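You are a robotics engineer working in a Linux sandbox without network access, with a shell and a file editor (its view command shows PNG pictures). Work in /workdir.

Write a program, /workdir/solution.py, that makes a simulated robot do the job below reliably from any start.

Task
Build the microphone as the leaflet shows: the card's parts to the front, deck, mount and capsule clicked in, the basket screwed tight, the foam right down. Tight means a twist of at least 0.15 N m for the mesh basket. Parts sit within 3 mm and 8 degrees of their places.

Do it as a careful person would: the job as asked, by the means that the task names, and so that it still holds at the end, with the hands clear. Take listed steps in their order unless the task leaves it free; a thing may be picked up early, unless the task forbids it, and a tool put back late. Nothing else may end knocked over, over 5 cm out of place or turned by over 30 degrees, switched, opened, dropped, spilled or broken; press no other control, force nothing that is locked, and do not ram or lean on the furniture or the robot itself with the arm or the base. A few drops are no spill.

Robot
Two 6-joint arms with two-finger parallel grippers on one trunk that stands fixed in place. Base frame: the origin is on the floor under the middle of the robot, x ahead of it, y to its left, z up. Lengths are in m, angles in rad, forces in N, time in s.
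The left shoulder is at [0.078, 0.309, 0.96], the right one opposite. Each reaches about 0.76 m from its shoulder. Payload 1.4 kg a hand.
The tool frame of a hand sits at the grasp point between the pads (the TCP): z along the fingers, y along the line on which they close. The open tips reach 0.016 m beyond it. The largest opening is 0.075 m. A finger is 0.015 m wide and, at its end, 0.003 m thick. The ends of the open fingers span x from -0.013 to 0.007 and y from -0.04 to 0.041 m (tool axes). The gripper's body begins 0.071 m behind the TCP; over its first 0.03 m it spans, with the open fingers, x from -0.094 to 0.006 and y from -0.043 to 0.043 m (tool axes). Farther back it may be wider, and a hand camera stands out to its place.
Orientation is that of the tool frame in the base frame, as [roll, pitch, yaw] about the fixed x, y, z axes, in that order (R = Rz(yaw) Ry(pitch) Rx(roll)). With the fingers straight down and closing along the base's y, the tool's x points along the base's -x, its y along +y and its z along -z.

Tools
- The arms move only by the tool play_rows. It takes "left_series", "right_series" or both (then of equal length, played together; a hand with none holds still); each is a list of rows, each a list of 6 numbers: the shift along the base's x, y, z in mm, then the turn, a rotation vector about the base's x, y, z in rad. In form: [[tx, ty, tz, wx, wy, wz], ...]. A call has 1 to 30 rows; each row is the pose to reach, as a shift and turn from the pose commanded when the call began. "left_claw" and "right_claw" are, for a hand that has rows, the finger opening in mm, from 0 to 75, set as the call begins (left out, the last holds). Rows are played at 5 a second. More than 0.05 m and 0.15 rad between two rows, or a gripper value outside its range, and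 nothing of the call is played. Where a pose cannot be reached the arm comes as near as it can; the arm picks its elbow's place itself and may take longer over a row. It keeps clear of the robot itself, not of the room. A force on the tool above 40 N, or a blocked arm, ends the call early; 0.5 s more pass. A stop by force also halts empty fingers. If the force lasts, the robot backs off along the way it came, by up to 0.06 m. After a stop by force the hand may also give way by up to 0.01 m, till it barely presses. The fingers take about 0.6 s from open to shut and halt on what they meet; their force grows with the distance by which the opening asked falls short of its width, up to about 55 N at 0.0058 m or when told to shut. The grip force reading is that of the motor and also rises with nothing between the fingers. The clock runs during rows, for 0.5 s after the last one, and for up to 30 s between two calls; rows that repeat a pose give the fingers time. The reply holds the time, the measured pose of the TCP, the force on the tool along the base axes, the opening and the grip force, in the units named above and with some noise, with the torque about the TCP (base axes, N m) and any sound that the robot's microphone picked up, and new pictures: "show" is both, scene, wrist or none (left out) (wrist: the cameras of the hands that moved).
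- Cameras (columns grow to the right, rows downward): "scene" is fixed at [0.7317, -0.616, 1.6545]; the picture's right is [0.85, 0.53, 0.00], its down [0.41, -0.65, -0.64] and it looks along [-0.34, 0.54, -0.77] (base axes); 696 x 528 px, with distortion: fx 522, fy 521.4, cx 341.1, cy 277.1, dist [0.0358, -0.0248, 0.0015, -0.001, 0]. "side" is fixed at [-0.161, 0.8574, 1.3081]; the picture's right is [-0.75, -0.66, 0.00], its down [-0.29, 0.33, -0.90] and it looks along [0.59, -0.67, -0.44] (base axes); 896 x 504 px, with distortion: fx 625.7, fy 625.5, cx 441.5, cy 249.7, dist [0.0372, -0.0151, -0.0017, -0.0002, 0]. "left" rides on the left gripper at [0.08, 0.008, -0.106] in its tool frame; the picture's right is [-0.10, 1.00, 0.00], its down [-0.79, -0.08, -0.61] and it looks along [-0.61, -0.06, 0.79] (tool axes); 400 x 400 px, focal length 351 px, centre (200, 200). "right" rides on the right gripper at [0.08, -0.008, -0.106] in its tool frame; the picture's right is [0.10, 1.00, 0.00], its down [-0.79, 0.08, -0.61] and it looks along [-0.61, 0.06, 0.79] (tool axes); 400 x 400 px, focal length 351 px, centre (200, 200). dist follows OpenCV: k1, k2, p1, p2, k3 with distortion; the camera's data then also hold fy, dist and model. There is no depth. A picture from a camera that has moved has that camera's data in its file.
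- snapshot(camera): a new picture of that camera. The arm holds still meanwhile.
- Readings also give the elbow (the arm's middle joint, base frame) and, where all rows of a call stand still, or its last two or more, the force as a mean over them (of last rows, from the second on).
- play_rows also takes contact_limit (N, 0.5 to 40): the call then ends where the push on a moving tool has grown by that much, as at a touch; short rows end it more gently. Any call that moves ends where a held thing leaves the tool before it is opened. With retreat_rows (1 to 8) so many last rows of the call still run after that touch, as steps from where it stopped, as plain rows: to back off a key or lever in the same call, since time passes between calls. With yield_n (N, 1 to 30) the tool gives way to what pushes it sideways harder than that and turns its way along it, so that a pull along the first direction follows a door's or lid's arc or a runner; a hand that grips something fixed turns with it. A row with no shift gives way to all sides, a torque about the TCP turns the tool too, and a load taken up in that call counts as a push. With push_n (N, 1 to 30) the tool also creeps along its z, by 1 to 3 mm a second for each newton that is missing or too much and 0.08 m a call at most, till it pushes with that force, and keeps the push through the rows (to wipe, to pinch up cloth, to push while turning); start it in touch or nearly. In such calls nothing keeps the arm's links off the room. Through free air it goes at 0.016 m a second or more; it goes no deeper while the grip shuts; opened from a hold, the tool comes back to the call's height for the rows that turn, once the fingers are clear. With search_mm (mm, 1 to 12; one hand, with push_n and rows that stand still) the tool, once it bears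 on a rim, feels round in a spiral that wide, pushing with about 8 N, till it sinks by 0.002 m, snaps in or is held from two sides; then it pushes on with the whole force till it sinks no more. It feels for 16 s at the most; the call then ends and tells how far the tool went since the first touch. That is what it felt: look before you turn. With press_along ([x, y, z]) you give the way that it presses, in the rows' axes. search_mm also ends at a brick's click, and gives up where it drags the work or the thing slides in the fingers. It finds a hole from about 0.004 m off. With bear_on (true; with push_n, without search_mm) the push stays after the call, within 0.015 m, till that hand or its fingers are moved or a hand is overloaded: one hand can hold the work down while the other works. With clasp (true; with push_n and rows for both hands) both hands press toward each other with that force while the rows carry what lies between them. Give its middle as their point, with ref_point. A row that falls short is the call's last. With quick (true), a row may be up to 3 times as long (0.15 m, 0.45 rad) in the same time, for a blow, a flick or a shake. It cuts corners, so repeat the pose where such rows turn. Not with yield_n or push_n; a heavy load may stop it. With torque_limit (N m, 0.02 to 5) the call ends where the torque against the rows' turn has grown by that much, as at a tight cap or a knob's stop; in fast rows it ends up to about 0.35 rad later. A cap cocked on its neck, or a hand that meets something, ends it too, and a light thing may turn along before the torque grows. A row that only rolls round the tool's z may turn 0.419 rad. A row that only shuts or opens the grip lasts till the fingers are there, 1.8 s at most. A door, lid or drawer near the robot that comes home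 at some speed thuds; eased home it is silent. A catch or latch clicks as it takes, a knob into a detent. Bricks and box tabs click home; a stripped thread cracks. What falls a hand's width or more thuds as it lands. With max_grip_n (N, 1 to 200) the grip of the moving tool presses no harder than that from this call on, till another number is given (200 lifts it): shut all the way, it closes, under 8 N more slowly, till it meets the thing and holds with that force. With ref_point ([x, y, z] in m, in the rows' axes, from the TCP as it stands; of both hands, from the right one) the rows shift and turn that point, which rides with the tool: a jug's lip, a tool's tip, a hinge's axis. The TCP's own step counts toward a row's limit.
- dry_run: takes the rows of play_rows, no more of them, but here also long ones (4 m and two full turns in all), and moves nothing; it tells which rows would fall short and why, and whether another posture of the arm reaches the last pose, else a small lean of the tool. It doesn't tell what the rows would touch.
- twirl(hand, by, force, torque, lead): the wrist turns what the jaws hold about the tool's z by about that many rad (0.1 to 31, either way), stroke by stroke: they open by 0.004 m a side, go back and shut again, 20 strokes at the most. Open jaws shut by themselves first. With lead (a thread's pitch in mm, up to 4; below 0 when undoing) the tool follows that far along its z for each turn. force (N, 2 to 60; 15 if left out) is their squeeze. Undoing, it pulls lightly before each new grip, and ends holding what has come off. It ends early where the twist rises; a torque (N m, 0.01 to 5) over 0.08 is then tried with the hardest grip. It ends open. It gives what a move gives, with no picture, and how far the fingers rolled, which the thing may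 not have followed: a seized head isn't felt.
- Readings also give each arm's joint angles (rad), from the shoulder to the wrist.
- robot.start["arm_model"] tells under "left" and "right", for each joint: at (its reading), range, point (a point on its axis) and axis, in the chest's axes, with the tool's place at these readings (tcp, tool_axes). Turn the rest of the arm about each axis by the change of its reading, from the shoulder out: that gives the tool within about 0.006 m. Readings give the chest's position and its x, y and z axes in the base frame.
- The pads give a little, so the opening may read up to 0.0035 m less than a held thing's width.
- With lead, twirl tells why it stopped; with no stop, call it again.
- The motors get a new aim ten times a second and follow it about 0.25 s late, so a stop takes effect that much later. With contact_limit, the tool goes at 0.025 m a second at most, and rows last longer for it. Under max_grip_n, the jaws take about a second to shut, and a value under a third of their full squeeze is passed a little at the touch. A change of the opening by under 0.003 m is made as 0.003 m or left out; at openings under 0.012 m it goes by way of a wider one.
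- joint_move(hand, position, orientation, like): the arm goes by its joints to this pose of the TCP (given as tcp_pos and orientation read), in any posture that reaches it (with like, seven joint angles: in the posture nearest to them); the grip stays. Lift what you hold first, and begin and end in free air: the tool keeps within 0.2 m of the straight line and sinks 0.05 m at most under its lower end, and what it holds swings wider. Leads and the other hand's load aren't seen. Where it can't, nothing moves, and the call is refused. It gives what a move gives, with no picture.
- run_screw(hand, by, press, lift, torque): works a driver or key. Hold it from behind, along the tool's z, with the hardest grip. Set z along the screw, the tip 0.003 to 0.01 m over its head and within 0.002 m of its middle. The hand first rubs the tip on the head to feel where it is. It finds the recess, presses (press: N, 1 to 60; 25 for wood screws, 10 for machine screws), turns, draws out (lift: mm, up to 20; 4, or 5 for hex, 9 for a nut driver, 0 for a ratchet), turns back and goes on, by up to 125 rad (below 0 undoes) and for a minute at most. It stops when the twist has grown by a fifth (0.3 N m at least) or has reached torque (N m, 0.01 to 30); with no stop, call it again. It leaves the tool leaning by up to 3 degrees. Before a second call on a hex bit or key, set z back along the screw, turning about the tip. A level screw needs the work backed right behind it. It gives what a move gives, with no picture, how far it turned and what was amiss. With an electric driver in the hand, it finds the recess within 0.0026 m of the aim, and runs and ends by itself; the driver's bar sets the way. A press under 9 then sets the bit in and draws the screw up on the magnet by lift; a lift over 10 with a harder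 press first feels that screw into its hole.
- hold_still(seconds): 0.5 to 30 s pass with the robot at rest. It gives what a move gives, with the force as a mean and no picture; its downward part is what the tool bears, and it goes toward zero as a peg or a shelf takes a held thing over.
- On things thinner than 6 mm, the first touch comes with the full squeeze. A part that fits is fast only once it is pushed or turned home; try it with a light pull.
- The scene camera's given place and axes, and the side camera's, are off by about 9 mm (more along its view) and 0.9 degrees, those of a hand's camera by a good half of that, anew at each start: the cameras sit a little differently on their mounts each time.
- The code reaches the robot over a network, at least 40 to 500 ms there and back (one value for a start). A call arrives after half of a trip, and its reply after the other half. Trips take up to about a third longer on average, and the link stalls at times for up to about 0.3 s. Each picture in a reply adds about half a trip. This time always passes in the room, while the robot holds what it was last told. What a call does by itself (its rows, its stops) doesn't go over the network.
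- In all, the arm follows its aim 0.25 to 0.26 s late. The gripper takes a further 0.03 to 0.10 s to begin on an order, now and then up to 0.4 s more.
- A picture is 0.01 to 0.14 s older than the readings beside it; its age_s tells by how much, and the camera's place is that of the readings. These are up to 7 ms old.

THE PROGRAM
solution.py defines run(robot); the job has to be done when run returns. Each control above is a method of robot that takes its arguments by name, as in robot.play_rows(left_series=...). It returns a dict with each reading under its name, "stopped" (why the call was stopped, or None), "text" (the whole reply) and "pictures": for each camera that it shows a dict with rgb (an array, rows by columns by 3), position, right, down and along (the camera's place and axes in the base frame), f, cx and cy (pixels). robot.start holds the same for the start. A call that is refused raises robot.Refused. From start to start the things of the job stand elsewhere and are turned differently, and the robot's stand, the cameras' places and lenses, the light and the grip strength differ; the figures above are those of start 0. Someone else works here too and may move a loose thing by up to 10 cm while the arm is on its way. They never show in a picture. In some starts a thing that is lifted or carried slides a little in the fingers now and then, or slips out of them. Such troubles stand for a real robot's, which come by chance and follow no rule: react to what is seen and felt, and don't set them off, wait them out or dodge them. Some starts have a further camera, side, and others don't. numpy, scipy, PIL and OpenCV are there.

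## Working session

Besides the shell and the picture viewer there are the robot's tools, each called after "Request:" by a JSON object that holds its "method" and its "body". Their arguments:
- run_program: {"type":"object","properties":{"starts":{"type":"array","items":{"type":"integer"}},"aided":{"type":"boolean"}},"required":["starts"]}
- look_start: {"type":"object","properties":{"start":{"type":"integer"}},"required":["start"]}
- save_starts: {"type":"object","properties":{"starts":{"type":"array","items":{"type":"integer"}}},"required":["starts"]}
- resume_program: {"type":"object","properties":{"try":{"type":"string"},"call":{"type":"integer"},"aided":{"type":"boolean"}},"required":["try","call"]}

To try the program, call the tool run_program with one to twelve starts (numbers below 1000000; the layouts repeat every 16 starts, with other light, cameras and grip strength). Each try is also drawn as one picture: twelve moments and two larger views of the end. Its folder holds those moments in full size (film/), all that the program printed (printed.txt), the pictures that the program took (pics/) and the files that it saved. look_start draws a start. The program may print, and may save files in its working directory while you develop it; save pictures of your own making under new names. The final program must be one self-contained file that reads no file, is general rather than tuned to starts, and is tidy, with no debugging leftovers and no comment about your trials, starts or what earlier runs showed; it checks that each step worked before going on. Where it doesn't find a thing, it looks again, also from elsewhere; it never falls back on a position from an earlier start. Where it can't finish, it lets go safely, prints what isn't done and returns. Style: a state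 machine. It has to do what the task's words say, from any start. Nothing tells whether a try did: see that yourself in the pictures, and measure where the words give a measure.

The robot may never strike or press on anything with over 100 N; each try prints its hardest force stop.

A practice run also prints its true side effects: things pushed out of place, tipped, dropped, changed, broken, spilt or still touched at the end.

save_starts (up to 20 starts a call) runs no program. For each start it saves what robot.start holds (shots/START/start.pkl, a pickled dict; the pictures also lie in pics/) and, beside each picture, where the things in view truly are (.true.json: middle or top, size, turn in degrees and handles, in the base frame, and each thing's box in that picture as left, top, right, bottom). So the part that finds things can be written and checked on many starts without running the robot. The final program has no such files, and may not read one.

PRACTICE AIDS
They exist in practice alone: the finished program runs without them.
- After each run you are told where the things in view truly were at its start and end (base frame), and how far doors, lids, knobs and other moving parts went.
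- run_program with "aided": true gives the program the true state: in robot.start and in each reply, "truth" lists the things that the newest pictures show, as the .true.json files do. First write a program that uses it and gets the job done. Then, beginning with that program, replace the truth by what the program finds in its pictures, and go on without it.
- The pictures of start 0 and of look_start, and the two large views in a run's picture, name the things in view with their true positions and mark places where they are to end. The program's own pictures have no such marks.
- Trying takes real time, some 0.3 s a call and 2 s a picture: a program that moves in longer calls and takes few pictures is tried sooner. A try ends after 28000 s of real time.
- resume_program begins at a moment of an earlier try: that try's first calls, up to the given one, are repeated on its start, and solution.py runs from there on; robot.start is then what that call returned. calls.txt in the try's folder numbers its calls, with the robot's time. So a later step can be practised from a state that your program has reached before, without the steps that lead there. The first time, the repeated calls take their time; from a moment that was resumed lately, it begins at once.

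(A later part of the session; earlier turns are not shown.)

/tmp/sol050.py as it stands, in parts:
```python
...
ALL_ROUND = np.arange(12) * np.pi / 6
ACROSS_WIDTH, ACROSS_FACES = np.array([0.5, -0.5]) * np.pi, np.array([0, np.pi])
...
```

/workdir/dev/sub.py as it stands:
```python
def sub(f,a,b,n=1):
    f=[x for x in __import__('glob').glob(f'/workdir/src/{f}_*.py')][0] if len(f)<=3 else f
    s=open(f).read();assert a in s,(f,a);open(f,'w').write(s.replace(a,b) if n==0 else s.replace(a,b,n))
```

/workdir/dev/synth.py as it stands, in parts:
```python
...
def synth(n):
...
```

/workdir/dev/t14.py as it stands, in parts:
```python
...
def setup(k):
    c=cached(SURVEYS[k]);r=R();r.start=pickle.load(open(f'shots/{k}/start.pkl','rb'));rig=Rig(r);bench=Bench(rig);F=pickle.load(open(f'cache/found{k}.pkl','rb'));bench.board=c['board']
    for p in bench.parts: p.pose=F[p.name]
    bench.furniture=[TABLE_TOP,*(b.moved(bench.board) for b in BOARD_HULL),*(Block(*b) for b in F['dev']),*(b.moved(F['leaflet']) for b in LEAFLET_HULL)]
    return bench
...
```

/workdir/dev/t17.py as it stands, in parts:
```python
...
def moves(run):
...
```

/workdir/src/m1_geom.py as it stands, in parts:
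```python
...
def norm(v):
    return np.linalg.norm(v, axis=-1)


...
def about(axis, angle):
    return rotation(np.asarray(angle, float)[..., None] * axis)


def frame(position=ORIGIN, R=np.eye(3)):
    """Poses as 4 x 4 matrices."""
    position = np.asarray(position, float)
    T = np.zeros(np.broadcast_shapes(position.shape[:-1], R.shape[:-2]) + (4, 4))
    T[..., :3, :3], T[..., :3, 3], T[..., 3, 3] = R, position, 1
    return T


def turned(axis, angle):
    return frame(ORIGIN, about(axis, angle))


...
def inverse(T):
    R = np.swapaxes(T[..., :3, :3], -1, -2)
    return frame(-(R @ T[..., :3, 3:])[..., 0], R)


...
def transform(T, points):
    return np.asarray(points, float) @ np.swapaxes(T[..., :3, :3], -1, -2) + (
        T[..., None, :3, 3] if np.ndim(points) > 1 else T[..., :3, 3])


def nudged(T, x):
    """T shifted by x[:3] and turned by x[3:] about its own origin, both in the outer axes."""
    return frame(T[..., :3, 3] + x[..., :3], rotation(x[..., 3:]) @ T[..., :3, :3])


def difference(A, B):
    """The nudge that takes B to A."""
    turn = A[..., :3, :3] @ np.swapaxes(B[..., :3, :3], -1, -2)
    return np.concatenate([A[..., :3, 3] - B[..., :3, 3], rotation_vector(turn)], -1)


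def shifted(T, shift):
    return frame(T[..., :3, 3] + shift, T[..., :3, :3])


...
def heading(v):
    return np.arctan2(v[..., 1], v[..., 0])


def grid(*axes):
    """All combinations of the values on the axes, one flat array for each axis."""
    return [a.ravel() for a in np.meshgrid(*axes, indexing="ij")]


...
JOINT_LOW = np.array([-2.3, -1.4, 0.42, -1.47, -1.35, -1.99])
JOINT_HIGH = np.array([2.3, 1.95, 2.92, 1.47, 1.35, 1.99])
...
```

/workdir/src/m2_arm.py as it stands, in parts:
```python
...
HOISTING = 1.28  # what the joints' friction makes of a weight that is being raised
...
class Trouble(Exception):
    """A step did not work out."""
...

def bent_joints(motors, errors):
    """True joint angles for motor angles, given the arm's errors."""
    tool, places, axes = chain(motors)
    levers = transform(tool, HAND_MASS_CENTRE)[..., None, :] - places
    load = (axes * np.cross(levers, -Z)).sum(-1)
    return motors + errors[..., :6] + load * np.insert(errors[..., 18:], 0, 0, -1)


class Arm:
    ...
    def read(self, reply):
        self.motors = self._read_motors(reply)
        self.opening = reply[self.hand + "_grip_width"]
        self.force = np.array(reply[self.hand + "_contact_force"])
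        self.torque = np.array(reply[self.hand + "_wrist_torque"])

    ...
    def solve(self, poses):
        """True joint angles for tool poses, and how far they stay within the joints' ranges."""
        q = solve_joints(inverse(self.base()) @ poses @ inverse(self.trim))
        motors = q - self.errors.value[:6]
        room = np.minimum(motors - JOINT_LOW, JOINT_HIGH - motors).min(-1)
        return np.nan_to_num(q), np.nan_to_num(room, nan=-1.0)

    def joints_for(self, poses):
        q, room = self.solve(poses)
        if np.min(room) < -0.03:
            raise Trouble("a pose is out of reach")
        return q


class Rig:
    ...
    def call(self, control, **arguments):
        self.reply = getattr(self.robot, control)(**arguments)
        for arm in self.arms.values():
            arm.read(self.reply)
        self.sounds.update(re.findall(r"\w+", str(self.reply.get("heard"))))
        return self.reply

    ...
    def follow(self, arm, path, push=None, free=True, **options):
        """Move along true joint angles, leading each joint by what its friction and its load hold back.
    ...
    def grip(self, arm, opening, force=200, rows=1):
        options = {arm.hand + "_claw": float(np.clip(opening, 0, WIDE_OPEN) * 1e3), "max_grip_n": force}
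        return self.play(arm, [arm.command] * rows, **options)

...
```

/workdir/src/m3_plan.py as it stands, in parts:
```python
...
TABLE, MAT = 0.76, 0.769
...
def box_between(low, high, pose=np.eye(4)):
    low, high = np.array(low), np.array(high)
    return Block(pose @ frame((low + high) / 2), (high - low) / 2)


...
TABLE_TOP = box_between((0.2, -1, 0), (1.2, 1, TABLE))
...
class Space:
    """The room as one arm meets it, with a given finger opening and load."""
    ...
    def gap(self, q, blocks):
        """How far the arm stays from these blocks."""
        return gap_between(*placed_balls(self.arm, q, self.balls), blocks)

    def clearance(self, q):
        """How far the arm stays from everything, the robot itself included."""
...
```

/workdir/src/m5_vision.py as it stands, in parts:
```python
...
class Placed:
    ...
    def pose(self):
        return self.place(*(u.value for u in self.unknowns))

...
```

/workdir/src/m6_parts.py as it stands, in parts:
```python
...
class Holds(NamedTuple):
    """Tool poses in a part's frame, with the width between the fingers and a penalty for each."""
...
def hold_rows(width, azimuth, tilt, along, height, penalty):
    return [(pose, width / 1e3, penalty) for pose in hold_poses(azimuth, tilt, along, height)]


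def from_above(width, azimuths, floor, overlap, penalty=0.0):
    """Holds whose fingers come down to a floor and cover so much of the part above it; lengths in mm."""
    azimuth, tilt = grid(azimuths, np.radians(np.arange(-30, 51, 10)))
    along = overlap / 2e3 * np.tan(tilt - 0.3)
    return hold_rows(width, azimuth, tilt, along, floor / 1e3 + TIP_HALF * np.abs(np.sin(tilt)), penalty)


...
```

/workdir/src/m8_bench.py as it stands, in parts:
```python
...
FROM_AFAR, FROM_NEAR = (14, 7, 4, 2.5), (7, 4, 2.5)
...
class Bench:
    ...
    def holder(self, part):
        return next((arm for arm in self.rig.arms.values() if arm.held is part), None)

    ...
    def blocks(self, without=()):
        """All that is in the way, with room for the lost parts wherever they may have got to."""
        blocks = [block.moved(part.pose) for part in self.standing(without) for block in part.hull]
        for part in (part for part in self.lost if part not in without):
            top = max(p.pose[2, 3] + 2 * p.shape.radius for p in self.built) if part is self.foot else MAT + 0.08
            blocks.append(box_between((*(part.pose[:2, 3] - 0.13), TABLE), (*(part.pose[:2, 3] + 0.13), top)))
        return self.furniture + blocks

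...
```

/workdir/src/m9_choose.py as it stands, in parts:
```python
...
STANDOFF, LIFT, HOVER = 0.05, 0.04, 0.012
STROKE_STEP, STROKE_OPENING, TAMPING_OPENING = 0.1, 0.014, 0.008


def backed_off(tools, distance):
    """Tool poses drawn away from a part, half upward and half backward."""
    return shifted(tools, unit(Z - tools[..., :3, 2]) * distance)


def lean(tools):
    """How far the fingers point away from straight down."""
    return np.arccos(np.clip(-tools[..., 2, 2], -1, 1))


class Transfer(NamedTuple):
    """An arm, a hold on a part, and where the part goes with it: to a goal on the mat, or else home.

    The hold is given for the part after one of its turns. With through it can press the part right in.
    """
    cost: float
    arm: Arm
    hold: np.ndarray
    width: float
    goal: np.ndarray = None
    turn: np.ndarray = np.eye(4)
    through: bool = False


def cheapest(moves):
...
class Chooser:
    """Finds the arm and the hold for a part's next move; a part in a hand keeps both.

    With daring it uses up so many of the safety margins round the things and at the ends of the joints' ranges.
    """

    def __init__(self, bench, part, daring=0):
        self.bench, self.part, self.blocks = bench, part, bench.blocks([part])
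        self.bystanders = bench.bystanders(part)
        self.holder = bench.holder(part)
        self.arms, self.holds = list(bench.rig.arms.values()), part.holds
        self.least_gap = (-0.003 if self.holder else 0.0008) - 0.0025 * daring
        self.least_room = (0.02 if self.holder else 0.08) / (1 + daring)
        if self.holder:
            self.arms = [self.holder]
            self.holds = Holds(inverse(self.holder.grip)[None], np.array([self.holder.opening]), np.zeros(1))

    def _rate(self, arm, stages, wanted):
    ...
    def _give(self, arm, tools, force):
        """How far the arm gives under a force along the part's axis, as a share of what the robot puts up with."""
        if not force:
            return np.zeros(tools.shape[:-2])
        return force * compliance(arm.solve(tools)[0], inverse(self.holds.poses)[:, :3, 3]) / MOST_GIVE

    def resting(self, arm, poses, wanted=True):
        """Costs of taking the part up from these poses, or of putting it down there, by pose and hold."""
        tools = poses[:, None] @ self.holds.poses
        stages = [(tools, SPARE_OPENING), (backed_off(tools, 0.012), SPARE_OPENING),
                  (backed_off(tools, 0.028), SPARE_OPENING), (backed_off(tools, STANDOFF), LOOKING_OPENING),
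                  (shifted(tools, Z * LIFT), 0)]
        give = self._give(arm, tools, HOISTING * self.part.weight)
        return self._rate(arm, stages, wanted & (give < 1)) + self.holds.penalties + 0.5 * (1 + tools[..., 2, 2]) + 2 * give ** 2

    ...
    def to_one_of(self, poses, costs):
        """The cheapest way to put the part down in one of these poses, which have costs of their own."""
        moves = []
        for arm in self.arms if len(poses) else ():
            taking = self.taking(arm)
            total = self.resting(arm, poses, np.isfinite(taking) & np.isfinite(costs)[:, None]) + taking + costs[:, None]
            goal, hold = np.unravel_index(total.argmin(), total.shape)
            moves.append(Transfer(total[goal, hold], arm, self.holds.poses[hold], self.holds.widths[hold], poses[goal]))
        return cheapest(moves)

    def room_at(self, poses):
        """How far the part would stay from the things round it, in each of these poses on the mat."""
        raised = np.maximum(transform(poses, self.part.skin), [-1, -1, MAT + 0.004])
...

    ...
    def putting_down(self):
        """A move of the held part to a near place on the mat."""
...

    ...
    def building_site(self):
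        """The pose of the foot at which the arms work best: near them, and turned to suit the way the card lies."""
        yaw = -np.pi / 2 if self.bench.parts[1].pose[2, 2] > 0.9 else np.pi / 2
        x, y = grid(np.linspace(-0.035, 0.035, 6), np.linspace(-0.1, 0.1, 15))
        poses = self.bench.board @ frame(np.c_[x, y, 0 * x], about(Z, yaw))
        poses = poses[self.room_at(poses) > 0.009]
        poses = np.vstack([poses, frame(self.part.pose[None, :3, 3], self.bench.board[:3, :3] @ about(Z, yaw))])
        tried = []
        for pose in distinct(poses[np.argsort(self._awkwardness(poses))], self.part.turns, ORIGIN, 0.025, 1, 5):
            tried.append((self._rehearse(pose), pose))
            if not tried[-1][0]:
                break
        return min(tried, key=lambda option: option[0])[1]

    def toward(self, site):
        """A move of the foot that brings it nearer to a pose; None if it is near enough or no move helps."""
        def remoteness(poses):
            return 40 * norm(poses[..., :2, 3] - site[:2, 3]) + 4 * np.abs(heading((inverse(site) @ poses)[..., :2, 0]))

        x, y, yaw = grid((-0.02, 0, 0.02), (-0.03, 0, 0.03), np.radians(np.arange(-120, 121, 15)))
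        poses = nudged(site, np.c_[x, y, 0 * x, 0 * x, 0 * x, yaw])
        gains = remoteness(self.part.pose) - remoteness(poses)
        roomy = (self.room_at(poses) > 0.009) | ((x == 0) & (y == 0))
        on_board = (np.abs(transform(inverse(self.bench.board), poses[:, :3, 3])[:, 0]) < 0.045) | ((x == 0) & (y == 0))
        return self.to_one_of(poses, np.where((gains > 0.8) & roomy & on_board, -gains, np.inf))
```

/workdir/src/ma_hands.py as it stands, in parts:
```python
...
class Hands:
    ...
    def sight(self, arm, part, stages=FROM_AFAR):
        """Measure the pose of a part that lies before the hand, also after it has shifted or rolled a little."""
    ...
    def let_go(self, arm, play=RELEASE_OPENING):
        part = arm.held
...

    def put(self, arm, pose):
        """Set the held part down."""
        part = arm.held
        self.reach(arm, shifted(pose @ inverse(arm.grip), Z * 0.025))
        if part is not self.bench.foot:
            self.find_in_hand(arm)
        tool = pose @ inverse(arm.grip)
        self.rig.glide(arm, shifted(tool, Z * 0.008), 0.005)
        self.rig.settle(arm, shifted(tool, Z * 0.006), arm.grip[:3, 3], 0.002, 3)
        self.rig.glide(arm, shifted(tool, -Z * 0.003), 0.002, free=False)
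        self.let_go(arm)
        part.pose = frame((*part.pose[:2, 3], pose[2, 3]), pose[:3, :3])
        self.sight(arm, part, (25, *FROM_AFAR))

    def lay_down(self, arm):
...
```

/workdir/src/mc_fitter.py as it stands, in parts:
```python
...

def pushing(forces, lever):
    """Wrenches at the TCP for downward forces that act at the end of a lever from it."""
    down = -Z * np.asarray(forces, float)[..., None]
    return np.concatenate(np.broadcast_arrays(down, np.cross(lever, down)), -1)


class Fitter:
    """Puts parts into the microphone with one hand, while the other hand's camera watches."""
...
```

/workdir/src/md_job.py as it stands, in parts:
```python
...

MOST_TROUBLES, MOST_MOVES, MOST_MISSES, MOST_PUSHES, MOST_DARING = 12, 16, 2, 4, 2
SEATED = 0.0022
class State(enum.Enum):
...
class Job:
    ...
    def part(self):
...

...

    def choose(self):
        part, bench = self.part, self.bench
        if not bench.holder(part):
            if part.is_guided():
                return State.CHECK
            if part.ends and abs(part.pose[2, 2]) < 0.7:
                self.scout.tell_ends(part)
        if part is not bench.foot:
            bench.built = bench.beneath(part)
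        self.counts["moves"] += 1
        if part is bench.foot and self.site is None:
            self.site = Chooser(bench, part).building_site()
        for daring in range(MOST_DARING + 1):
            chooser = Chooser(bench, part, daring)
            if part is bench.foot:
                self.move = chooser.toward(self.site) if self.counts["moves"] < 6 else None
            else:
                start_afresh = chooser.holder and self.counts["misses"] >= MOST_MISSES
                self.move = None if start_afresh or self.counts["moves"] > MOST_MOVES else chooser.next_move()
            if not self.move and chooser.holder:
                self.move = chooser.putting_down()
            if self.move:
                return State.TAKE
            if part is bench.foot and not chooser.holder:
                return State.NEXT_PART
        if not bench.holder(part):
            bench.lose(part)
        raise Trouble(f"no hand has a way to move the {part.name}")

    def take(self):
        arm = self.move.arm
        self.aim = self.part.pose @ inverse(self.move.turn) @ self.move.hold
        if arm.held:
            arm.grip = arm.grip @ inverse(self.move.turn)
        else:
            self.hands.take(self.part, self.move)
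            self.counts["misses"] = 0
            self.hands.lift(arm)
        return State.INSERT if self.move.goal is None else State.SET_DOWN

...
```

View /tmp/m.png

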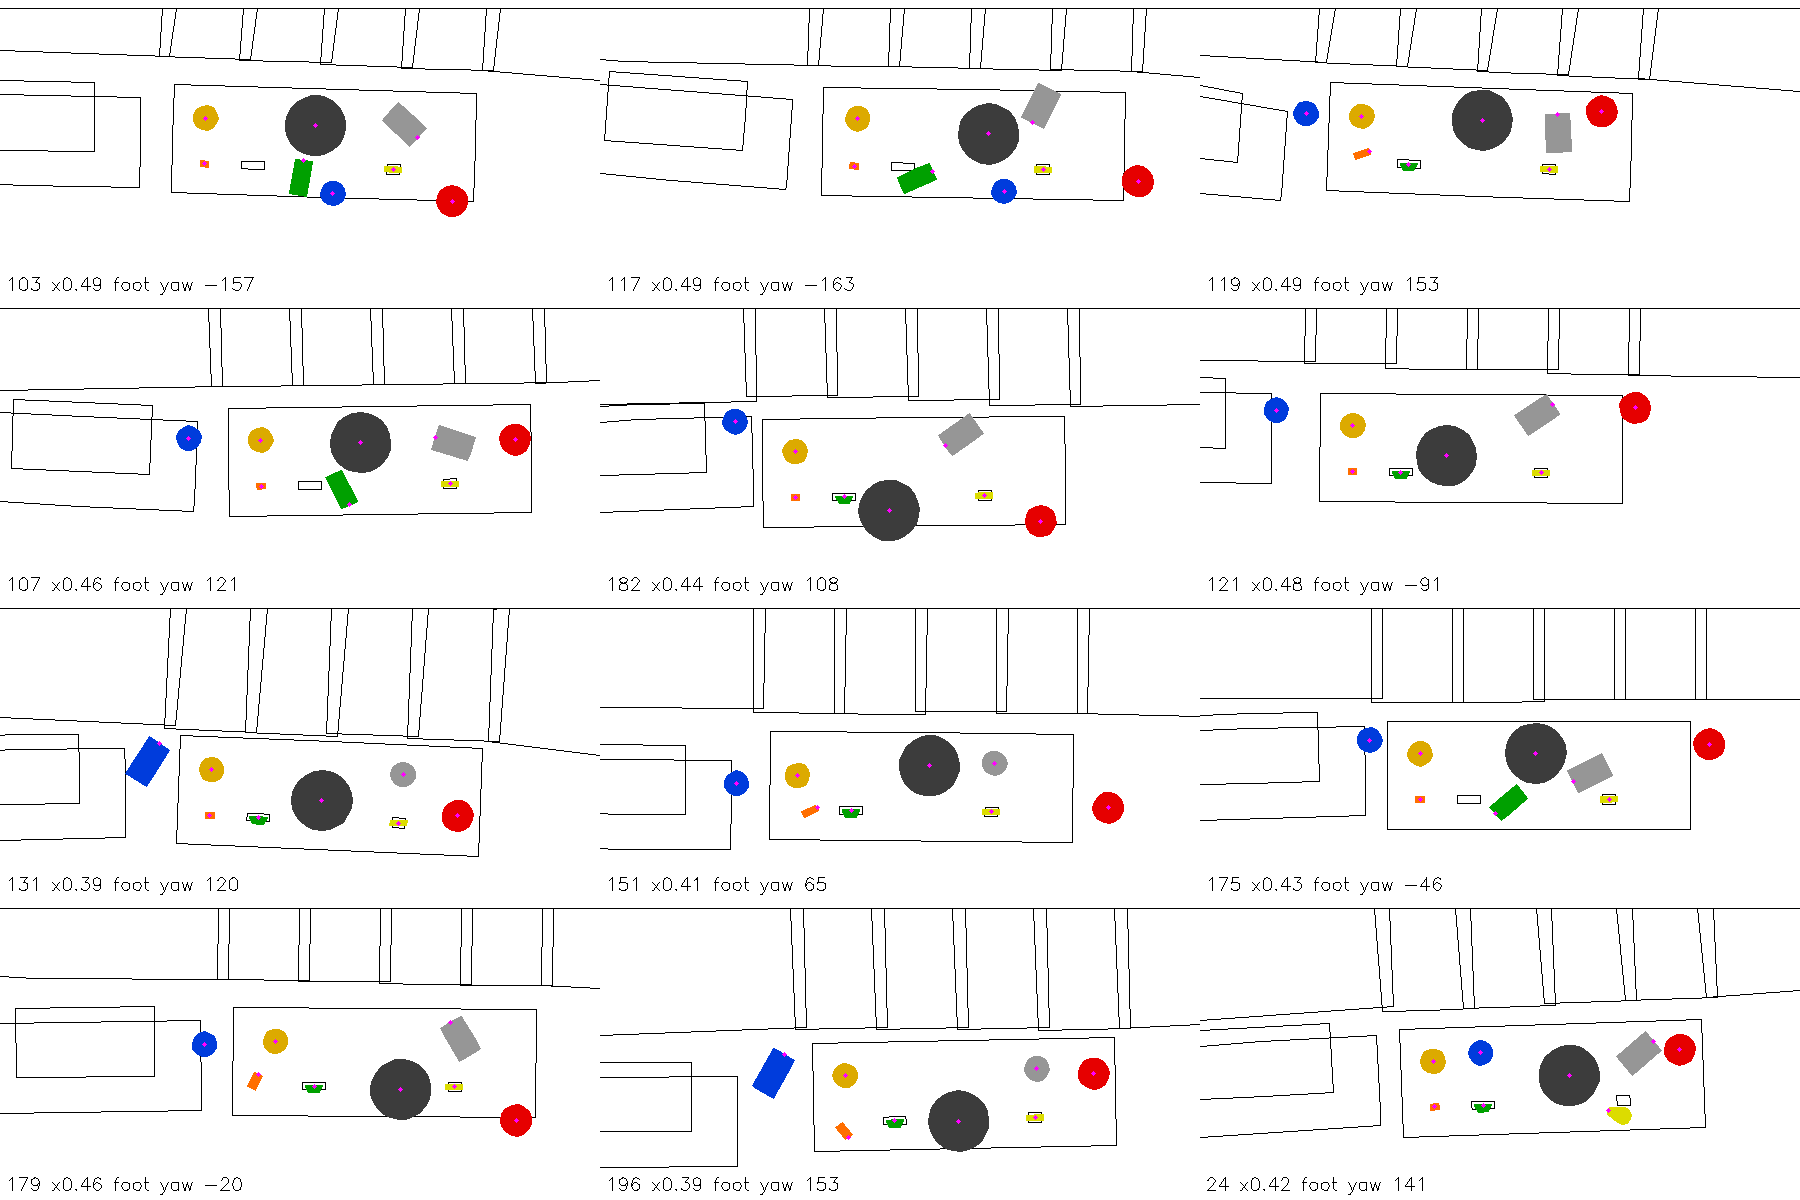

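```bash
cd /workdir && cat > /tmp/f.py <<'E'
exec(open('/workdir/dev/synth.py').read().split("if __name__=='__main__' and sys.argv[0].endswith('synth")[0])
np.set_printoptions(precision=2,linewidth=200)
for n in (103,117,119):
    b=synth(n);p=b.foot;c=Chooser(b,p);print(n,p.pose[:3,3])
    for arm in c.arms:
        tools=p.pose@p.holds.poses;q,room=arm.solve(tools);room2=arm.solve(backed_off(tools,STANDOFF))[1];room3=arm.solve(shifted(tools,Z*LIFT))[1]
        give=c._give(arm,tools,HOISTING*p.weight);gap=Space(arm,c.blocks,opening=.044).clearance(q)
        for i in np.nonzero(room>-.15)[0]: print('  ',arm.hand,f'lean{np.degrees(lean(tools[i])):.0f} az{np.degrees(heading(tools[i,:2,2])):.0f} room {room[i]:.2f} {room2[i]:.2f} {room3[i]:.2f} give {give[i]:.2f} gap {gap[i]*1e3:.0f}',q[i])
print(JOINT_LOW,JOINT_HIGH)
E
OMP_NUM_THREADS=1 python3 /tmp/f.py; sed -n '/^FOOT/,/^TUBE/p' src/m4_shapes.py
```

```text
103 [ 0.52 -0.03  0.77]
   left lean30 az-67 room 0.35 0.23 0.08 give 0.94 gap 50 [-0.57  1.    0.77  0.93  0.29  0.54]
   left lean40 az-67 room 0.75 0.71 0.62 give 1.10 gap 50 [-0.53  0.82  1.17  0.57  0.4   0.52]
   left lean50 az-67 room 0.85 0.83 0.85 give 1.23 gap 50 [-0.5   0.72  1.43  0.24  0.5   0.47]
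117 [ 0.51 -0.16  0.77]
   left lean50 az-73 room 0.41 0.46 0.24 give 1.44 gap 50 [-0.72  1.06  0.83  0.47  0.42  0.37]
   right lean30 az107 room 0.10 -0.14 -0.05 give 0.68 gap 50 [ 0.05  1.01  0.91  1.37 -0.51  1.29]
   right lean20 az107 room 0.15 -0.08 -0.01 give 0.63 gap 50 [ 0.1   0.94  0.96  1.32 -0.34  1.35]
   right lean10 az107 room 0.18 -0.04 0.02 give 0.58 gap 50 [ 0.15  0.89  1.    1.29 -0.17  1.42]
   right lean0 az0 room 0.19 -0.02 0.03 give 0.54 gap 50 [ 0.21  0.85  1.02  1.28 -0.    1.48]
   right lean10 az-73 room 0.18 -0.03 0.02 give 0.52 gap 50 [0.27 0.84 1.02 1.29 0.17 1.54]
   right lean20 az-73 room 0.16 -0.07 -0.01 give 0.52 gap 50 [0.34 0.85 1.   1.31 0.35 1.61]
   right lean30 az-73 room 0.11 -0.14 -0.06 give 0.54 gap 50 [0.4  0.88 0.97 1.36 0.52 1.69]
   right lean40 az-73 room 0.04 -0.24 -0.14 give 0.58 gap 50 [0.46 0.94 0.91 1.43 0.68 1.78]
   right lean50 az-73 room -0.08 -0.48 -0.26 give 0.63 gap 50 [0.51 1.02 0.82 1.55 0.84 1.89]
   right lean30 az-73 room 0.11 -0.12 -0.04 give 0.68 gap 50 [ 0.54  1.    0.93  1.36  0.5  -1.3 ]
   right lean20 az-73 room 0.16 -0.06 -0.00 give 0.62 gap 50 [ 0.49  0.93  0.97  1.31  0.34 -1.36]
   right lean10 az-73 room 0.18 -0.03 0.02 give 0.58 gap 50 [ 0.44  0.88  1.    1.29  0.17 -1.43]
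   right lean0 az0 room 0.19 -0.02 0.03 give 0.54 gap 50 [ 0.38  0.85  1.02  1.28 -0.   -1.49]
   right lean10 az107 room 0.18 -0.03 0.01 give 0.52 gap 50 [ 0.32  0.84  1.02  1.29 -0.18 -1.55]
   right lean20 az107 room 0.15 -0.08 -0.02 give 0.52 gap 50 [ 0.25  0.85  1.    1.32 -0.35 -1.62]
   right lean30 az107 room 0.10 -0.15 -0.07 give 0.54 gap 50 [ 0.19  0.89  0.96  1.37 -0.52 -1.7 ]
   right lean40 az107 room 0.02 -0.27 -0.16 give 0.58 gap 50 [ 0.13  0.95  0.89  1.45 -0.69 -1.79]
   right lean50 az107 room -0.11 -1.00 -0.29 give 0.63 gap 50 [ 0.08  1.04  0.8   1.58 -0.84 -1.91]
119 [0.53 0.03 0.77]
   right lean30 az63 room 0.22 0.06 -1.00 give 0.97 gap 50 [ 0.57  1.07  0.64  0.97 -0.26 -0.47]
   right lean40 az63 room 0.69 0.66 0.56 give 1.14 gap 50 [ 0.54  0.86  1.11  0.57 -0.35 -0.45]
   right lean50 az63 room 0.91 0.89 0.89 give 1.29 gap 47 [ 0.51  0.75  1.4   0.22 -0.44 -0.41]
[-2.3  -1.4   0.42 -1.47 -1.35 -1.99] [2.3  1.95 2.92 1.47 1.35 1.99]
FOOT = Shape(drum("black", 56, 2, 12, sides=64), lathed("black", [(56, 12), (52, 16)], sides=64), drum("steel", 11, 16, 27),
             lathed("steel", [(12.5, 27), (22.5, 40)]), drum("steel", 23, 40, 48), drum("steel", 20.3, 48, 53),
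             *(cuboid("brass", (13.5 * a, 18.4 * a), 4.4, (53, 128)) for a in (-1, 1)),
             cuboid("label", 20.2, (-46.1, -25.8), (15, 16.3)))
CARD = Shape(cuboid("green", 16, 1.2, (0, 66)), cuboid("steel", 9, (-12.2, -1.2), (12, 26)),
             *(drum(material, 3.6, 30.8, 43.2, frame((x, -0.0044, 0)), 16)
               for material, x in (("yellow", -0.006), ("blue", 0.006))))
TUBE = Shape(drum("blue", 22.9, 0, 79.7), drum("any", 20.8, -0.05, 1), drum("any", 20.8, 78.7, 79.75))
```

```bash
cd /workdir && cat > dev/reach.py <<'E'
"""share of yaws at which a part in a given attitude can be taken up, over the bench (no other parts)"""
exec(open('/workdir/dev/t14.py').read().split("if __name__")[0])
b=setup(1);P={p.name:p for p in b.parts}
b.furniture=[TABLE_TOP,box_between((.2,-1,0),(1,1,MAT))]
for name,i in eval(sys.argv[1]):
    p=P[name]
    for o in b.parts: o.pose=None
    rest=[*p.rests,*p.leans][i];print(name,i)
    for x in(.3,.36,.42,.48,.52,.56,.6):
        row=[]
        for y in(-.3,-.15,0,.15,.3):
            poses=frame((x,y,MAT),about(Z,np.arange(24)*np.pi/12))@rest;p.pose=poses[0];c=Chooser(b,p,1)
            row.append(np.isfinite(np.min([c.resting(a,poses).min(1) for a in c.arms],0)).mean())
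        print('  ',x,' '.join(f'{r*100:3.0f}' for r in row),flush=True)
E
export OMP_NUM_THREADS=1; (python3 dev/reach.py "[('foot',0),('card',0),('mount',0),('mount',1)]" > /tmp/s0 2>&1 & python3 dev/reach.py "[('capsule',0),('tube',1),('deck',0),('basket',1)]" > /tmp/s1 2>&1; wait); paste /tmp/s0 /tmp/s1
```

```text
foot 0	capsule 0
   0.3 100 100 100 100 100	   0.3 100 100 100 100 100
   0.36 100 100 100 100 100	   0.36 100 100 100 100 100
   0.42 100 100 100 100 100	   0.42 100 100 100 100 100
   0.48 100 100 100 100 100	   0.48 100 100 100 100 100
   0.52  92  92 100  92  92	   0.52 100 100 100 100 100
   0.56  92  75   0  75  92	   0.56 100 100 100 100 100
   0.6  75  67   0  67  75	   0.6 100 100 100 100 100
card 0	tube 1
   0.3 100 100 100 100 100	   0.3 100 100 100 100 100
   0.36 100 100 100 100 100	   0.36 100 100 100 100 100
   0.42 100 100 100 100 100	   0.42 100 100 100 100 100
   0.48 100 100 100 100 100	   0.48 100 100 100 100 100
   0.52 100 100  71 100 100	   0.52 100 100 100 100 100
   0.56 100  88  54  88 100	   0.56 100  92 100  92 100
   0.6  54  38  46  38  54	   0.6  92  75  92  75  92
mount 0	deck 0
   0.3 100 100 100 100 100	   0.3 100 100 100 100 100
   0.36 100 100 100 100 100	   0.36 100 100 100 100 100
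   0.42 100 100 100 100 100	   0.42 100 100 100 100 100
   0.48 100 100 100 100 100	   0.48 100 100 100 100 100
   0.52 100 100 100 100 100	   0.52 100 100 100 100 100
   0.56 100 100 100 100 100	   0.56 100 100 100 100 100
   0.6 100 100 100 100 100	   0.6 100 100 100 100 100
mount 1	basket 1
   0.3 100 100 100 100 100	   0.3 100 100 100 100 100
   0.36 100 100 100 100 100	   0.36 100 100 100 100 100
   0.42 100 100 100 100 100	   0.42 100 100 100 100 100
   0.48 100 100 100 100 100	   0.48 100 100 100 100 100
   0.52 100 100 100 100 100	   0.52 100 100 100 100 100
   0.56 100  92 100  92 100	   0.56 100  92 100  92 100
   0.6  92  75  92  75  92	   0.6  92  75  83  75  92
```

```bash
cd /workdir && cat /tmp/s0 /dev/null >/dev/null; cat > /tmp/r.py <<'E'
exec(open('/workdir/dev/t14.py').read().split("if __name__")[0])
b=setup(1);p=b.foot
b.furniture=[TABLE_TOP,box_between((.2,-1,0),(1,1,MAT))]
for o in b.parts: o.pose=None
az,tl=grid(ALL_ROUND,np.radians([30,35,40,50]))
az2,tl2=grid(ACROSS_WIDTH,np.radians(np.arange(-30,51,5)))
for name,H in dict(now=from_above(36.8, ACROSS_WIDTH, 98, 24),deep=from_above(36.8, ACROSS_WIDTH, 60, 24),deepfine=hold_rows(36.8,az2,tl2,0*tl2,0.065+0*tl2,0),collar=hold_rows(46,az,tl,0.006+0*tl,0.04+0*tl,0)).items():
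    p.holds=Holds(*map(np.array,zip(*H)));print(name)
    for x in(.5,.52,.54,.56,.58):
        row=[]
        for y in(-.2,-.15,-.1,-.05,0):
            poses=frame((x,y,MAT),about(Z,np.arange(24)*np.pi/12));p.pose=poses[0];c=Chooser(b,p,1)
            row.append(np.isfinite(np.min([c.resting(a,poses).min(1) for a in c.arms],0)).mean())
        print('  ',x,' '.join(f'{r*100:3.0f}' for r in row),flush=True)
E
OMP_NUM_THREADS=1 python3 /tmp/r.py | paste - - - - - - | sed 's/\t/ |/g'
```

```text
now |   0.5 100  92  83 100 100 |   0.52  92  92  83  75 100 |   0.54  92  83  83  75  83 |   0.56  83  75  83  67   0 |   0.58  83  75  67   8   0
deep |   0.5 100 100 100 100 100 |   0.52 100 100  92  92 100 |   0.54  92  92  83  83  67 |   0.56  92  92  83  58  17 |   0.58  83  75  58  17   0
deepfine |   0.5 100 100 100 100 100 |   0.52 100 100  83  83 100 |   0.54  92  92  83  83 100 |   0.56  92  83  83  75  25 |   0.58  83  75  75  25   0
collar |   0.5 100 100 100 100 100 |   0.52 100 100 100 100 100 |   0.54 100 100 100 100 100 |   0.56 100 100 100 100   0 |   0.58 100 100 100 100   0
```

```bash
cd /workdir && cp -r src /tmp/src_052plus && python3 - <<'E'
exec(open('dev/sub.py').read())
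sub('m9','''    The hold is given for the part after one of its turns. With through it can press the part right in.
''','''    The hold is given for the part after one of its turns. With through it can press the part right in;
    with sliding the part is too heavy to carry out there, and stays on the mat.
''')
sub('m9','''    through: bool = False
''','''    through: bool = False
    sliding: bool = False
''')
sub('m9','''        self.least_room = (0.02 if self.holder else 0.08) / (1 + daring)
''','''        self.least_room = (0.02 if self.holder else 0.08) / (1 + daring)
        self.sliding = daring == MOST_DARING and part is bench.foot and not self.holder
''')
sub('m9','''                  (shifted(tools, Z * LIFT), 0)]
        give = self._give(arm, tools, HOISTING * self.part.weight)
''','''                  (shifted(tools, Z * LIFT * (not self.sliding)), 0)]
        give = self._give(arm, tools, (0.8 if self.sliding else HOISTING) * self.part.weight)
''')
sub('m9','''            moves.append(Transfer(total[goal, hold], arm, self.holds.poses[hold], self.holds.widths[hold], poses[goal]))''',
'''            moves.append(Transfer(total[goal, hold], arm, self.holds.poses[hold], self.holds.widths[hold], poses[goal],
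                                  sliding=self.sliding))''')
sub('m9','''STROKE_STEP, STROKE_OPENING, TAMPING_OPENING = 0.1, 0.014, 0.008
''','''STROKE_STEP, STROKE_OPENING, TAMPING_OPENING = 0.1, 0.014, 0.008
MOST_DARING = 2
''')
sub('md','''MOST_TROUBLES, MOST_MOVES, MOST_MISSES, MOST_PUSHES, MOST_DARING = 12, 16, 2, 4, 2''','''MOST_TROUBLES, MOST_MOVES, MOST_MISSES, MOST_PUSHES = 12, 16, 2, 4''')
E
sed -i 's/c=Chooser(b,p,1)/c=Chooser(b,p,2)/; s/,deepfine=.*)).items():/).items():/' /tmp/r.py; OMP_NUM_THREADS=1 python3 /tmp/r.py | paste - - - - - - | sed 's/\t/ |/g'; cat src/m1_geom.py | sed -n 1,110p
```

```text
now |   0.5 100 100 100 100 100 |   0.52  92 100 100 100 100 |   0.54  92  92 100 100 100 |   0.56  83  83 100 100  92 |   0.58  83  75  83  92  92
deep |   0.5 100 100 100 100 100 |   0.52 100 100 100 100 100 |   0.54 100 100 100 100 100 |   0.56  92  92 100 100 100 |   0.58  83  75  92  92  92
"""Builds the microphone kit with two arms, guided by the cameras on their hands.

The arms are first calibrated against the kit's mat. Every part is found, and later followed in the hand and
on the microphone, by fitting its shape to the pictures. The state machine that runs the job is the class Job.
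"""
import collections
import contextlib
import copy
import enum
import functools
import itertools
import re
from typing import NamedTuple

import cv2
import numpy as np
from scipy.ndimage import gaussian_filter
from scipy.sparse.csgraph import dijkstra
from scipy.spatial import ConvexHull
from scipy.spatial.distance import cdist
from scipy.stats.qmc import Halton

# ----------------------------------------------------------------------------- rigid motions

X, Y, Z = np.eye(3)
ORIGIN = np.zeros(3)
RANDOM = np.random.default_rng(0)


def norm(v):
    return np.linalg.norm(v, axis=-1)


def unit(v):
    v = np.asarray(v, float)
    return v / np.maximum(norm(v), 1e-12)[..., None]


def rotation(vector):
    """Rotation matrices for rotation vectors."""
    v = np.asarray(vector, float)
    angle = np.maximum(norm(v), 1e-12)[..., None, None]
    cross = np.zeros(v.shape + (3,))
    cross[..., 2, 1], cross[..., 0, 2], cross[..., 1, 0] = v[..., 0], v[..., 1], v[..., 2]
    cross = (cross - np.swapaxes(cross, -1, -2)) / angle
    return np.eye(3) + np.sin(angle) * cross + (1 - np.cos(angle)) * (cross @ cross)


def rotation_vector(R):
    """Rotation vectors for rotation matrices that turn by less than half a turn."""
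    v = np.stack([R[..., 2, 1] - R[..., 1, 2], R[..., 0, 2] - R[..., 2, 0], R[..., 1, 0] - R[..., 0, 1]], -1) / 2
    cos = (R[..., 0, 0] + R[..., 1, 1] + R[..., 2, 2] - 1) / 2
    return unit(v) * np.arctan2(norm(v), cos)[..., None]


def about(axis, angle):
    return rotation(np.asarray(angle, float)[..., None] * axis)


def frame(position=ORIGIN, R=np.eye(3)):
    """Poses as 4 x 4 matrices."""
    position = np.asarray(position, float)
    T = np.zeros(np.broadcast_shapes(position.shape[:-1], R.shape[:-2]) + (4, 4))
    T[..., :3, :3], T[..., :3, 3], T[..., 3, 3] = R, position, 1
    return T


def turned(axis, angle):
    return frame(ORIGIN, about(axis, angle))


def small_motion(x):
    """The pose for a shift x[:3] and a rotation vector x[3:]."""
    return frame(x[..., :3], rotation(x[..., 3:6]))


def inverse(T):
    R = np.swapaxes(T[..., :3, :3], -1, -2)
    return frame(-(R @ T[..., :3, 3:])[..., 0], R)


def rigid(T):
    """T without the rounding errors that long chains of poses gather."""
    u, _, v = np.linalg.svd(T[:3, :3])
    return frame(T[:3, 3], u @ v)


def transform(T, points):
    return np.asarray(points, float) @ np.swapaxes(T[..., :3, :3], -1, -2) + (
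        T[..., None, :3, 3] if np.ndim(points) > 1 else T[..., :3, 3])


def nudged(T, x):
    """T shifted by x[:3] and turned by x[3:] about its own origin, both in the outer axes."""
    return frame(T[..., :3, 3] + x[..., :3], rotation(x[..., 3:]) @ T[..., :3, :3])


def difference(A, B):
    """The nudge that takes B to A."""
    turn = A[..., :3, :3] @ np.swapaxes(B[..., :3, :3], -1, -2)
    return np.concatenate([A[..., :3, 3] - B[..., :3, 3], rotation_vector(turn)], -1)


def shifted(T, shift):
    return frame(T[..., :3, 3] + shift, T[..., :3, :3])


def wrapped(angle, period=2 * np.pi):
    return (angle + period / 2) % period - period / 2
```

```bash
cd /workdir && python3 - <<'E'
exec(open('dev/sub.py').read())
sub('m9','''STROKE_STEP, STROKE_OPENING, TAMPING_OPENING = 0.1, 0.014, 0.008
MOST_DARING = 2
''','''STROKE_STEP, STROKE_OPENING, TAMPING_OPENING = 0.1, 0.014, 0.008
''')
sub('md','''MOST_TROUBLES, MOST_MOVES, MOST_MISSES, MOST_PUSHES = 12, 16, 2, 4''','''MOST_TROUBLES, MOST_MOVES, MOST_MISSES, MOST_PUSHES, MOST_DARING = 12, 16, 2, 4, 2
MOST_SITES, MOST_FOOT_MOVES = 3, 7''')
sub('m9','''    The hold is given for the part after one of its turns. With through it can press the part right in;
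    with sliding the part is too heavy to carry out there, and stays on the mat.
''','''    The hold is given for the part after one of its turns. With through it can press the part right in;
    with sliding it does not lift the part.
''')
sub('m9','''        self.sliding = daring == MOST_DARING and part is bench.foot and not self.holder
''','')
sub('m9','''    With daring it uses up so many of the safety margins round the things and at the ends of the joints' ranges.
    """

    def __init__(self, bench, part, daring=0):
        self.bench, self.part, self.blocks = bench, part, bench.blocks([part])
''','''    With daring it uses up so many of the safety margins round the things and at the ends of the joints' ranges.
    With sliding it finds short moves over the mat, for a part that is too heavy to carry so far out.
    """

    def __init__(self, bench, part, daring=0, sliding=False):
        self.bench, self.part, self.blocks, self.sliding = bench, part, bench.blocks([part]), sliding
''')
sub('m9','''        yaw = -np.pi / 2 if self.bench.parts[1].pose[2, 2] > 0.9 else np.pi / 2
''','''        yaw = facing_for(self.bench.parts[1])
''')
sub('m9','''class Transfer(NamedTuple):''','''def facing_for(card):
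    """The foot's yaw at which the card goes in with the side toward the robot that a hand can now get at."""
    return np.copysign(np.pi / 2, card.pose[:3, 1] @ (Z - X / 2))


class Transfer(NamedTuple):''')
s=open('src/m9_choose.py').read()
i=s.index('    def toward(self, site):')
s=s[:i]+'''    def _poses_round(self, site):
        """Poses of the foot on the mat round a site, with room for it."""
        x, y, yaw = grid((-0.02, 0, 0.02), (-0.03, 0, 0.03), np.radians(np.arange(-120, 121, 15)))
        poses = nudged(site, np.c_[x, y, 0 * x, 0 * x, 0 * x, yaw])
        on_board = np.abs(transform(inverse(self.bench.board), poses[:, :3, 3])[:, 0]) < 0.045
        return poses[(self.room_at(poses) > 0.009) & on_board | (x == 0) & (y == 0)]

    def _poses_by_sliding(self):
        """Poses to which the foot can slide in one short move, with room for it on the way."""
        x, y, yaw = grid((-0.06, -0.03, 0), (-0.04, 0, 0.04), np.radians(np.arange(-45, 46, 15)))
        ways = nudged(self.part.pose, np.c_[x, y, 0 * x, 0 * x, 0 * x, yaw] * np.array([0.3, 0.65, 1])[:, None, None])
        on_board = transform(inverse(self.bench.board), ways[-1, :, :3, 3])[:, 0] > -0.045
        return ways[-1, (self.room_at(ways).min(0) > 0.009) & on_board | (x == 0) & (y == 0)]

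    def toward(self, site):
        """A move of the foot that brings it nearer to a pose; None if it is near enough or no move helps."""
        def remoteness(poses):
            return 40 * norm(poses[..., :2, 3] - site[:2, 3]) + 4 * np.abs(heading((inverse(site) @ poses)[..., :2, 0]))

        poses = self._poses_by_sliding() if self.sliding else self._poses_round(site)
        gains = remoteness(self.part.pose) - remoteness(poses)
        return self.to_one_of(poses, np.where(gains > (1.5 if self.sliding else 0.8), -gains, np.inf))
'''
open('src/m9_choose.py','w').write(s)

sub('ma','''        self.let_go(arm)
        part.pose = frame((*part.pose[:2, 3], pose[2, 3]), pose[:3, :3])
        self.sight(arm, part, (25, *FROM_AFAR))
''','''        self.leave(arm, pose)

    def slide(self, arm, pose):
        """Slide the gripped part over the mat. The arm bears its weight meanwhile, but not at the end of the call."""
        start, t = arm.pose(), np.linspace(-0.3, 1.4, 15)
        tools = nudged(start, difference(pose @ inverse(arm.grip), start) * np.clip(t, 0, 1)[:, None])
        borne = np.interp(t, [-0.45, 0, 1, 1.4], [0, 1, 1, 0]) * arm.held.weight
        try:
            self.rig.follow(arm, arm.joints_for(tools), pushing(-borne, tools[:, :3, :3] @ arm.grip[:3, 3]))
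        finally:
            self.leave(arm, arm.pose() @ arm.grip)

    def leave(self, arm, pose):
        """Let go of a part that has been brought to a pose on the mat, and see where it has come to rest."""
        part = arm.held
        self.let_go(arm)
        part.pose = frame((*part.pose[:2, 3], pose[2, 3]), pose[:3, :3])
        self.sight(arm, part, (25, *FROM_AFAR))
''')
sub('ma','''        start, t = arm.pose(), np.linspace(-0.3, 1.4, 15)
''','''        part, start, t = arm.held, arm.pose(), np.linspace(-0.3, 1.4, 15)
''')
sub('ma','''[0, 1, 1, 0]) * arm.held.weight''','''[0, 1, 1, 0]) * part.weight''')
sub('ma','''            self.leave(arm, arm.pose() @ arm.grip)
''','''            self.leave(arm, pose @ turned(Z, heading((inverse(pose) @ arm.pose() @ arm.grip)[:2, 0])))
''')
sub('ma','''        part, start, t = arm.held, arm.pose(), np.linspace(-0.3, 1.4, 15)
''','''        start, t = arm.pose(), np.linspace(-0.3, 1.4, 15)
''')
sub('ma','''[0, 1, 1, 0]) * part.weight''','''[0, 1, 1, 0]) * arm.held.weight''')
P='''def pushing(forces, lever):
    """Wrenches at the TCP for downward forces that act at the end of a lever from it."""
    down = -Z * np.asarray(forces, float)[..., None]
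    return np.concatenate(np.broadcast_arrays(down, np.cross(lever, down)), -1)


'''
sub('mc',P,'')
sub('m2','def bent_joints(',P+'def bent_joints(')

s=open('src/md_job.py').read()
i,j=s.index('    def choose(self):'),s.index('    def take(self):')
s=s[:i]+'''    def place_foot(self):
        bench, foot = self.bench, self.part
        if not self.sites or self.sites[-1] is None:
            self.sites[-1:] = [Chooser(bench, foot).building_site()]
        self.counts["moves"] += 1
        held, more = bench.holder(foot), self.counts["moves"] <= MOST_FOOT_MOVES
        for chooser in self.choosers() if held else (Chooser(bench, foot), Chooser(bench, foot, sliding=True)):
            self.move = more and chooser.toward(self.sites[-1]) or held and chooser.putting_down()
            if self.move:
                return State.TAKE
        if held:
            raise Trouble("there is no place to put the foot")
        return State.NEXT_PART

'''+s[i:]
open('src/md_job.py','w').write(s)
E
sed -n '/def survey/,/def insert/p' src/md_job.py
```

```text
    def survey(self):
        for arm in self.rig.arms.values():
            self.rig.synchronise(arm)
        self.bench.lost = self.scout.survey()
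        return State.LOCATE

    def locate(self):
        for part in list(self.bench.lost):
            self.scout.locate(part)
            self.bench.lost.remove(part)
        return State.CHOOSE

    def place_foot(self):
        bench, foot = self.bench, self.part
        if not self.sites or self.sites[-1] is None:
            self.sites[-1:] = [Chooser(bench, foot).building_site()]
        self.counts["moves"] += 1
        held, more = bench.holder(foot), self.counts["moves"] <= MOST_FOOT_MOVES
        for chooser in self.choosers() if held else (Chooser(bench, foot), Chooser(bench, foot, sliding=True)):
            self.move = more and chooser.toward(self.sites[-1]) or held and chooser.putting_down()
            if self.move:
                return State.TAKE
        if held:
            raise Trouble("there is no place to put the foot")
        return State.NEXT_PART

    def choose(self):
        part, bench = self.part, self.bench
        if not bench.holder(part):
            if part.is_guided():
                return State.CHECK
            if part.ends and abs(part.pose[2, 2]) < 0.7:
                self.scout.tell_ends(part)
        if part is not bench.foot:
            bench.built = bench.beneath(part)
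        self.counts["moves"] += 1
        if part is bench.foot and self.site is None:
            self.site = Chooser(bench, part).building_site()
        for daring in range(MOST_DARING + 1):
            chooser = Chooser(bench, part, daring)
            if part is bench.foot:
                self.move = chooser.toward(self.site) if self.counts["moves"] < 6 else None
            else:
                start_afresh = chooser.holder and self.counts["misses"] >= MOST_MISSES
                self.move = None if start_afresh or self.counts["moves"] > MOST_MOVES else chooser.next_move()
            if not self.move and chooser.holder:
                self.move = chooser.putting_down()
            if self.move:
                return State.TAKE
            if part is bench.foot and not chooser.holder:
                return State.NEXT_PART
        if not bench.holder(part):
            bench.lose(part)
        raise Trouble(f"no hand has a way to move the {part.name}")

    def take(self):
        arm = self.move.arm
        self.aim = self.part.pose @ inverse(self.move.turn) @ self.move.hold
        if arm.held:
            arm.grip = arm.grip @ inverse(self.move.turn)
        else:
            self.hands.take(self.part, self.move)
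            self.counts["misses"] = 0
            self.hands.lift(arm)
        return State.INSERT if self.move.goal is None else State.SET_DOWN

    def set_down(self):
        self.aim = self.move.goal @ self.move.hold
        self.hands.put(self.move.arm, self.move.goal)
        return State.CHOOSE

    def insert(self):
```

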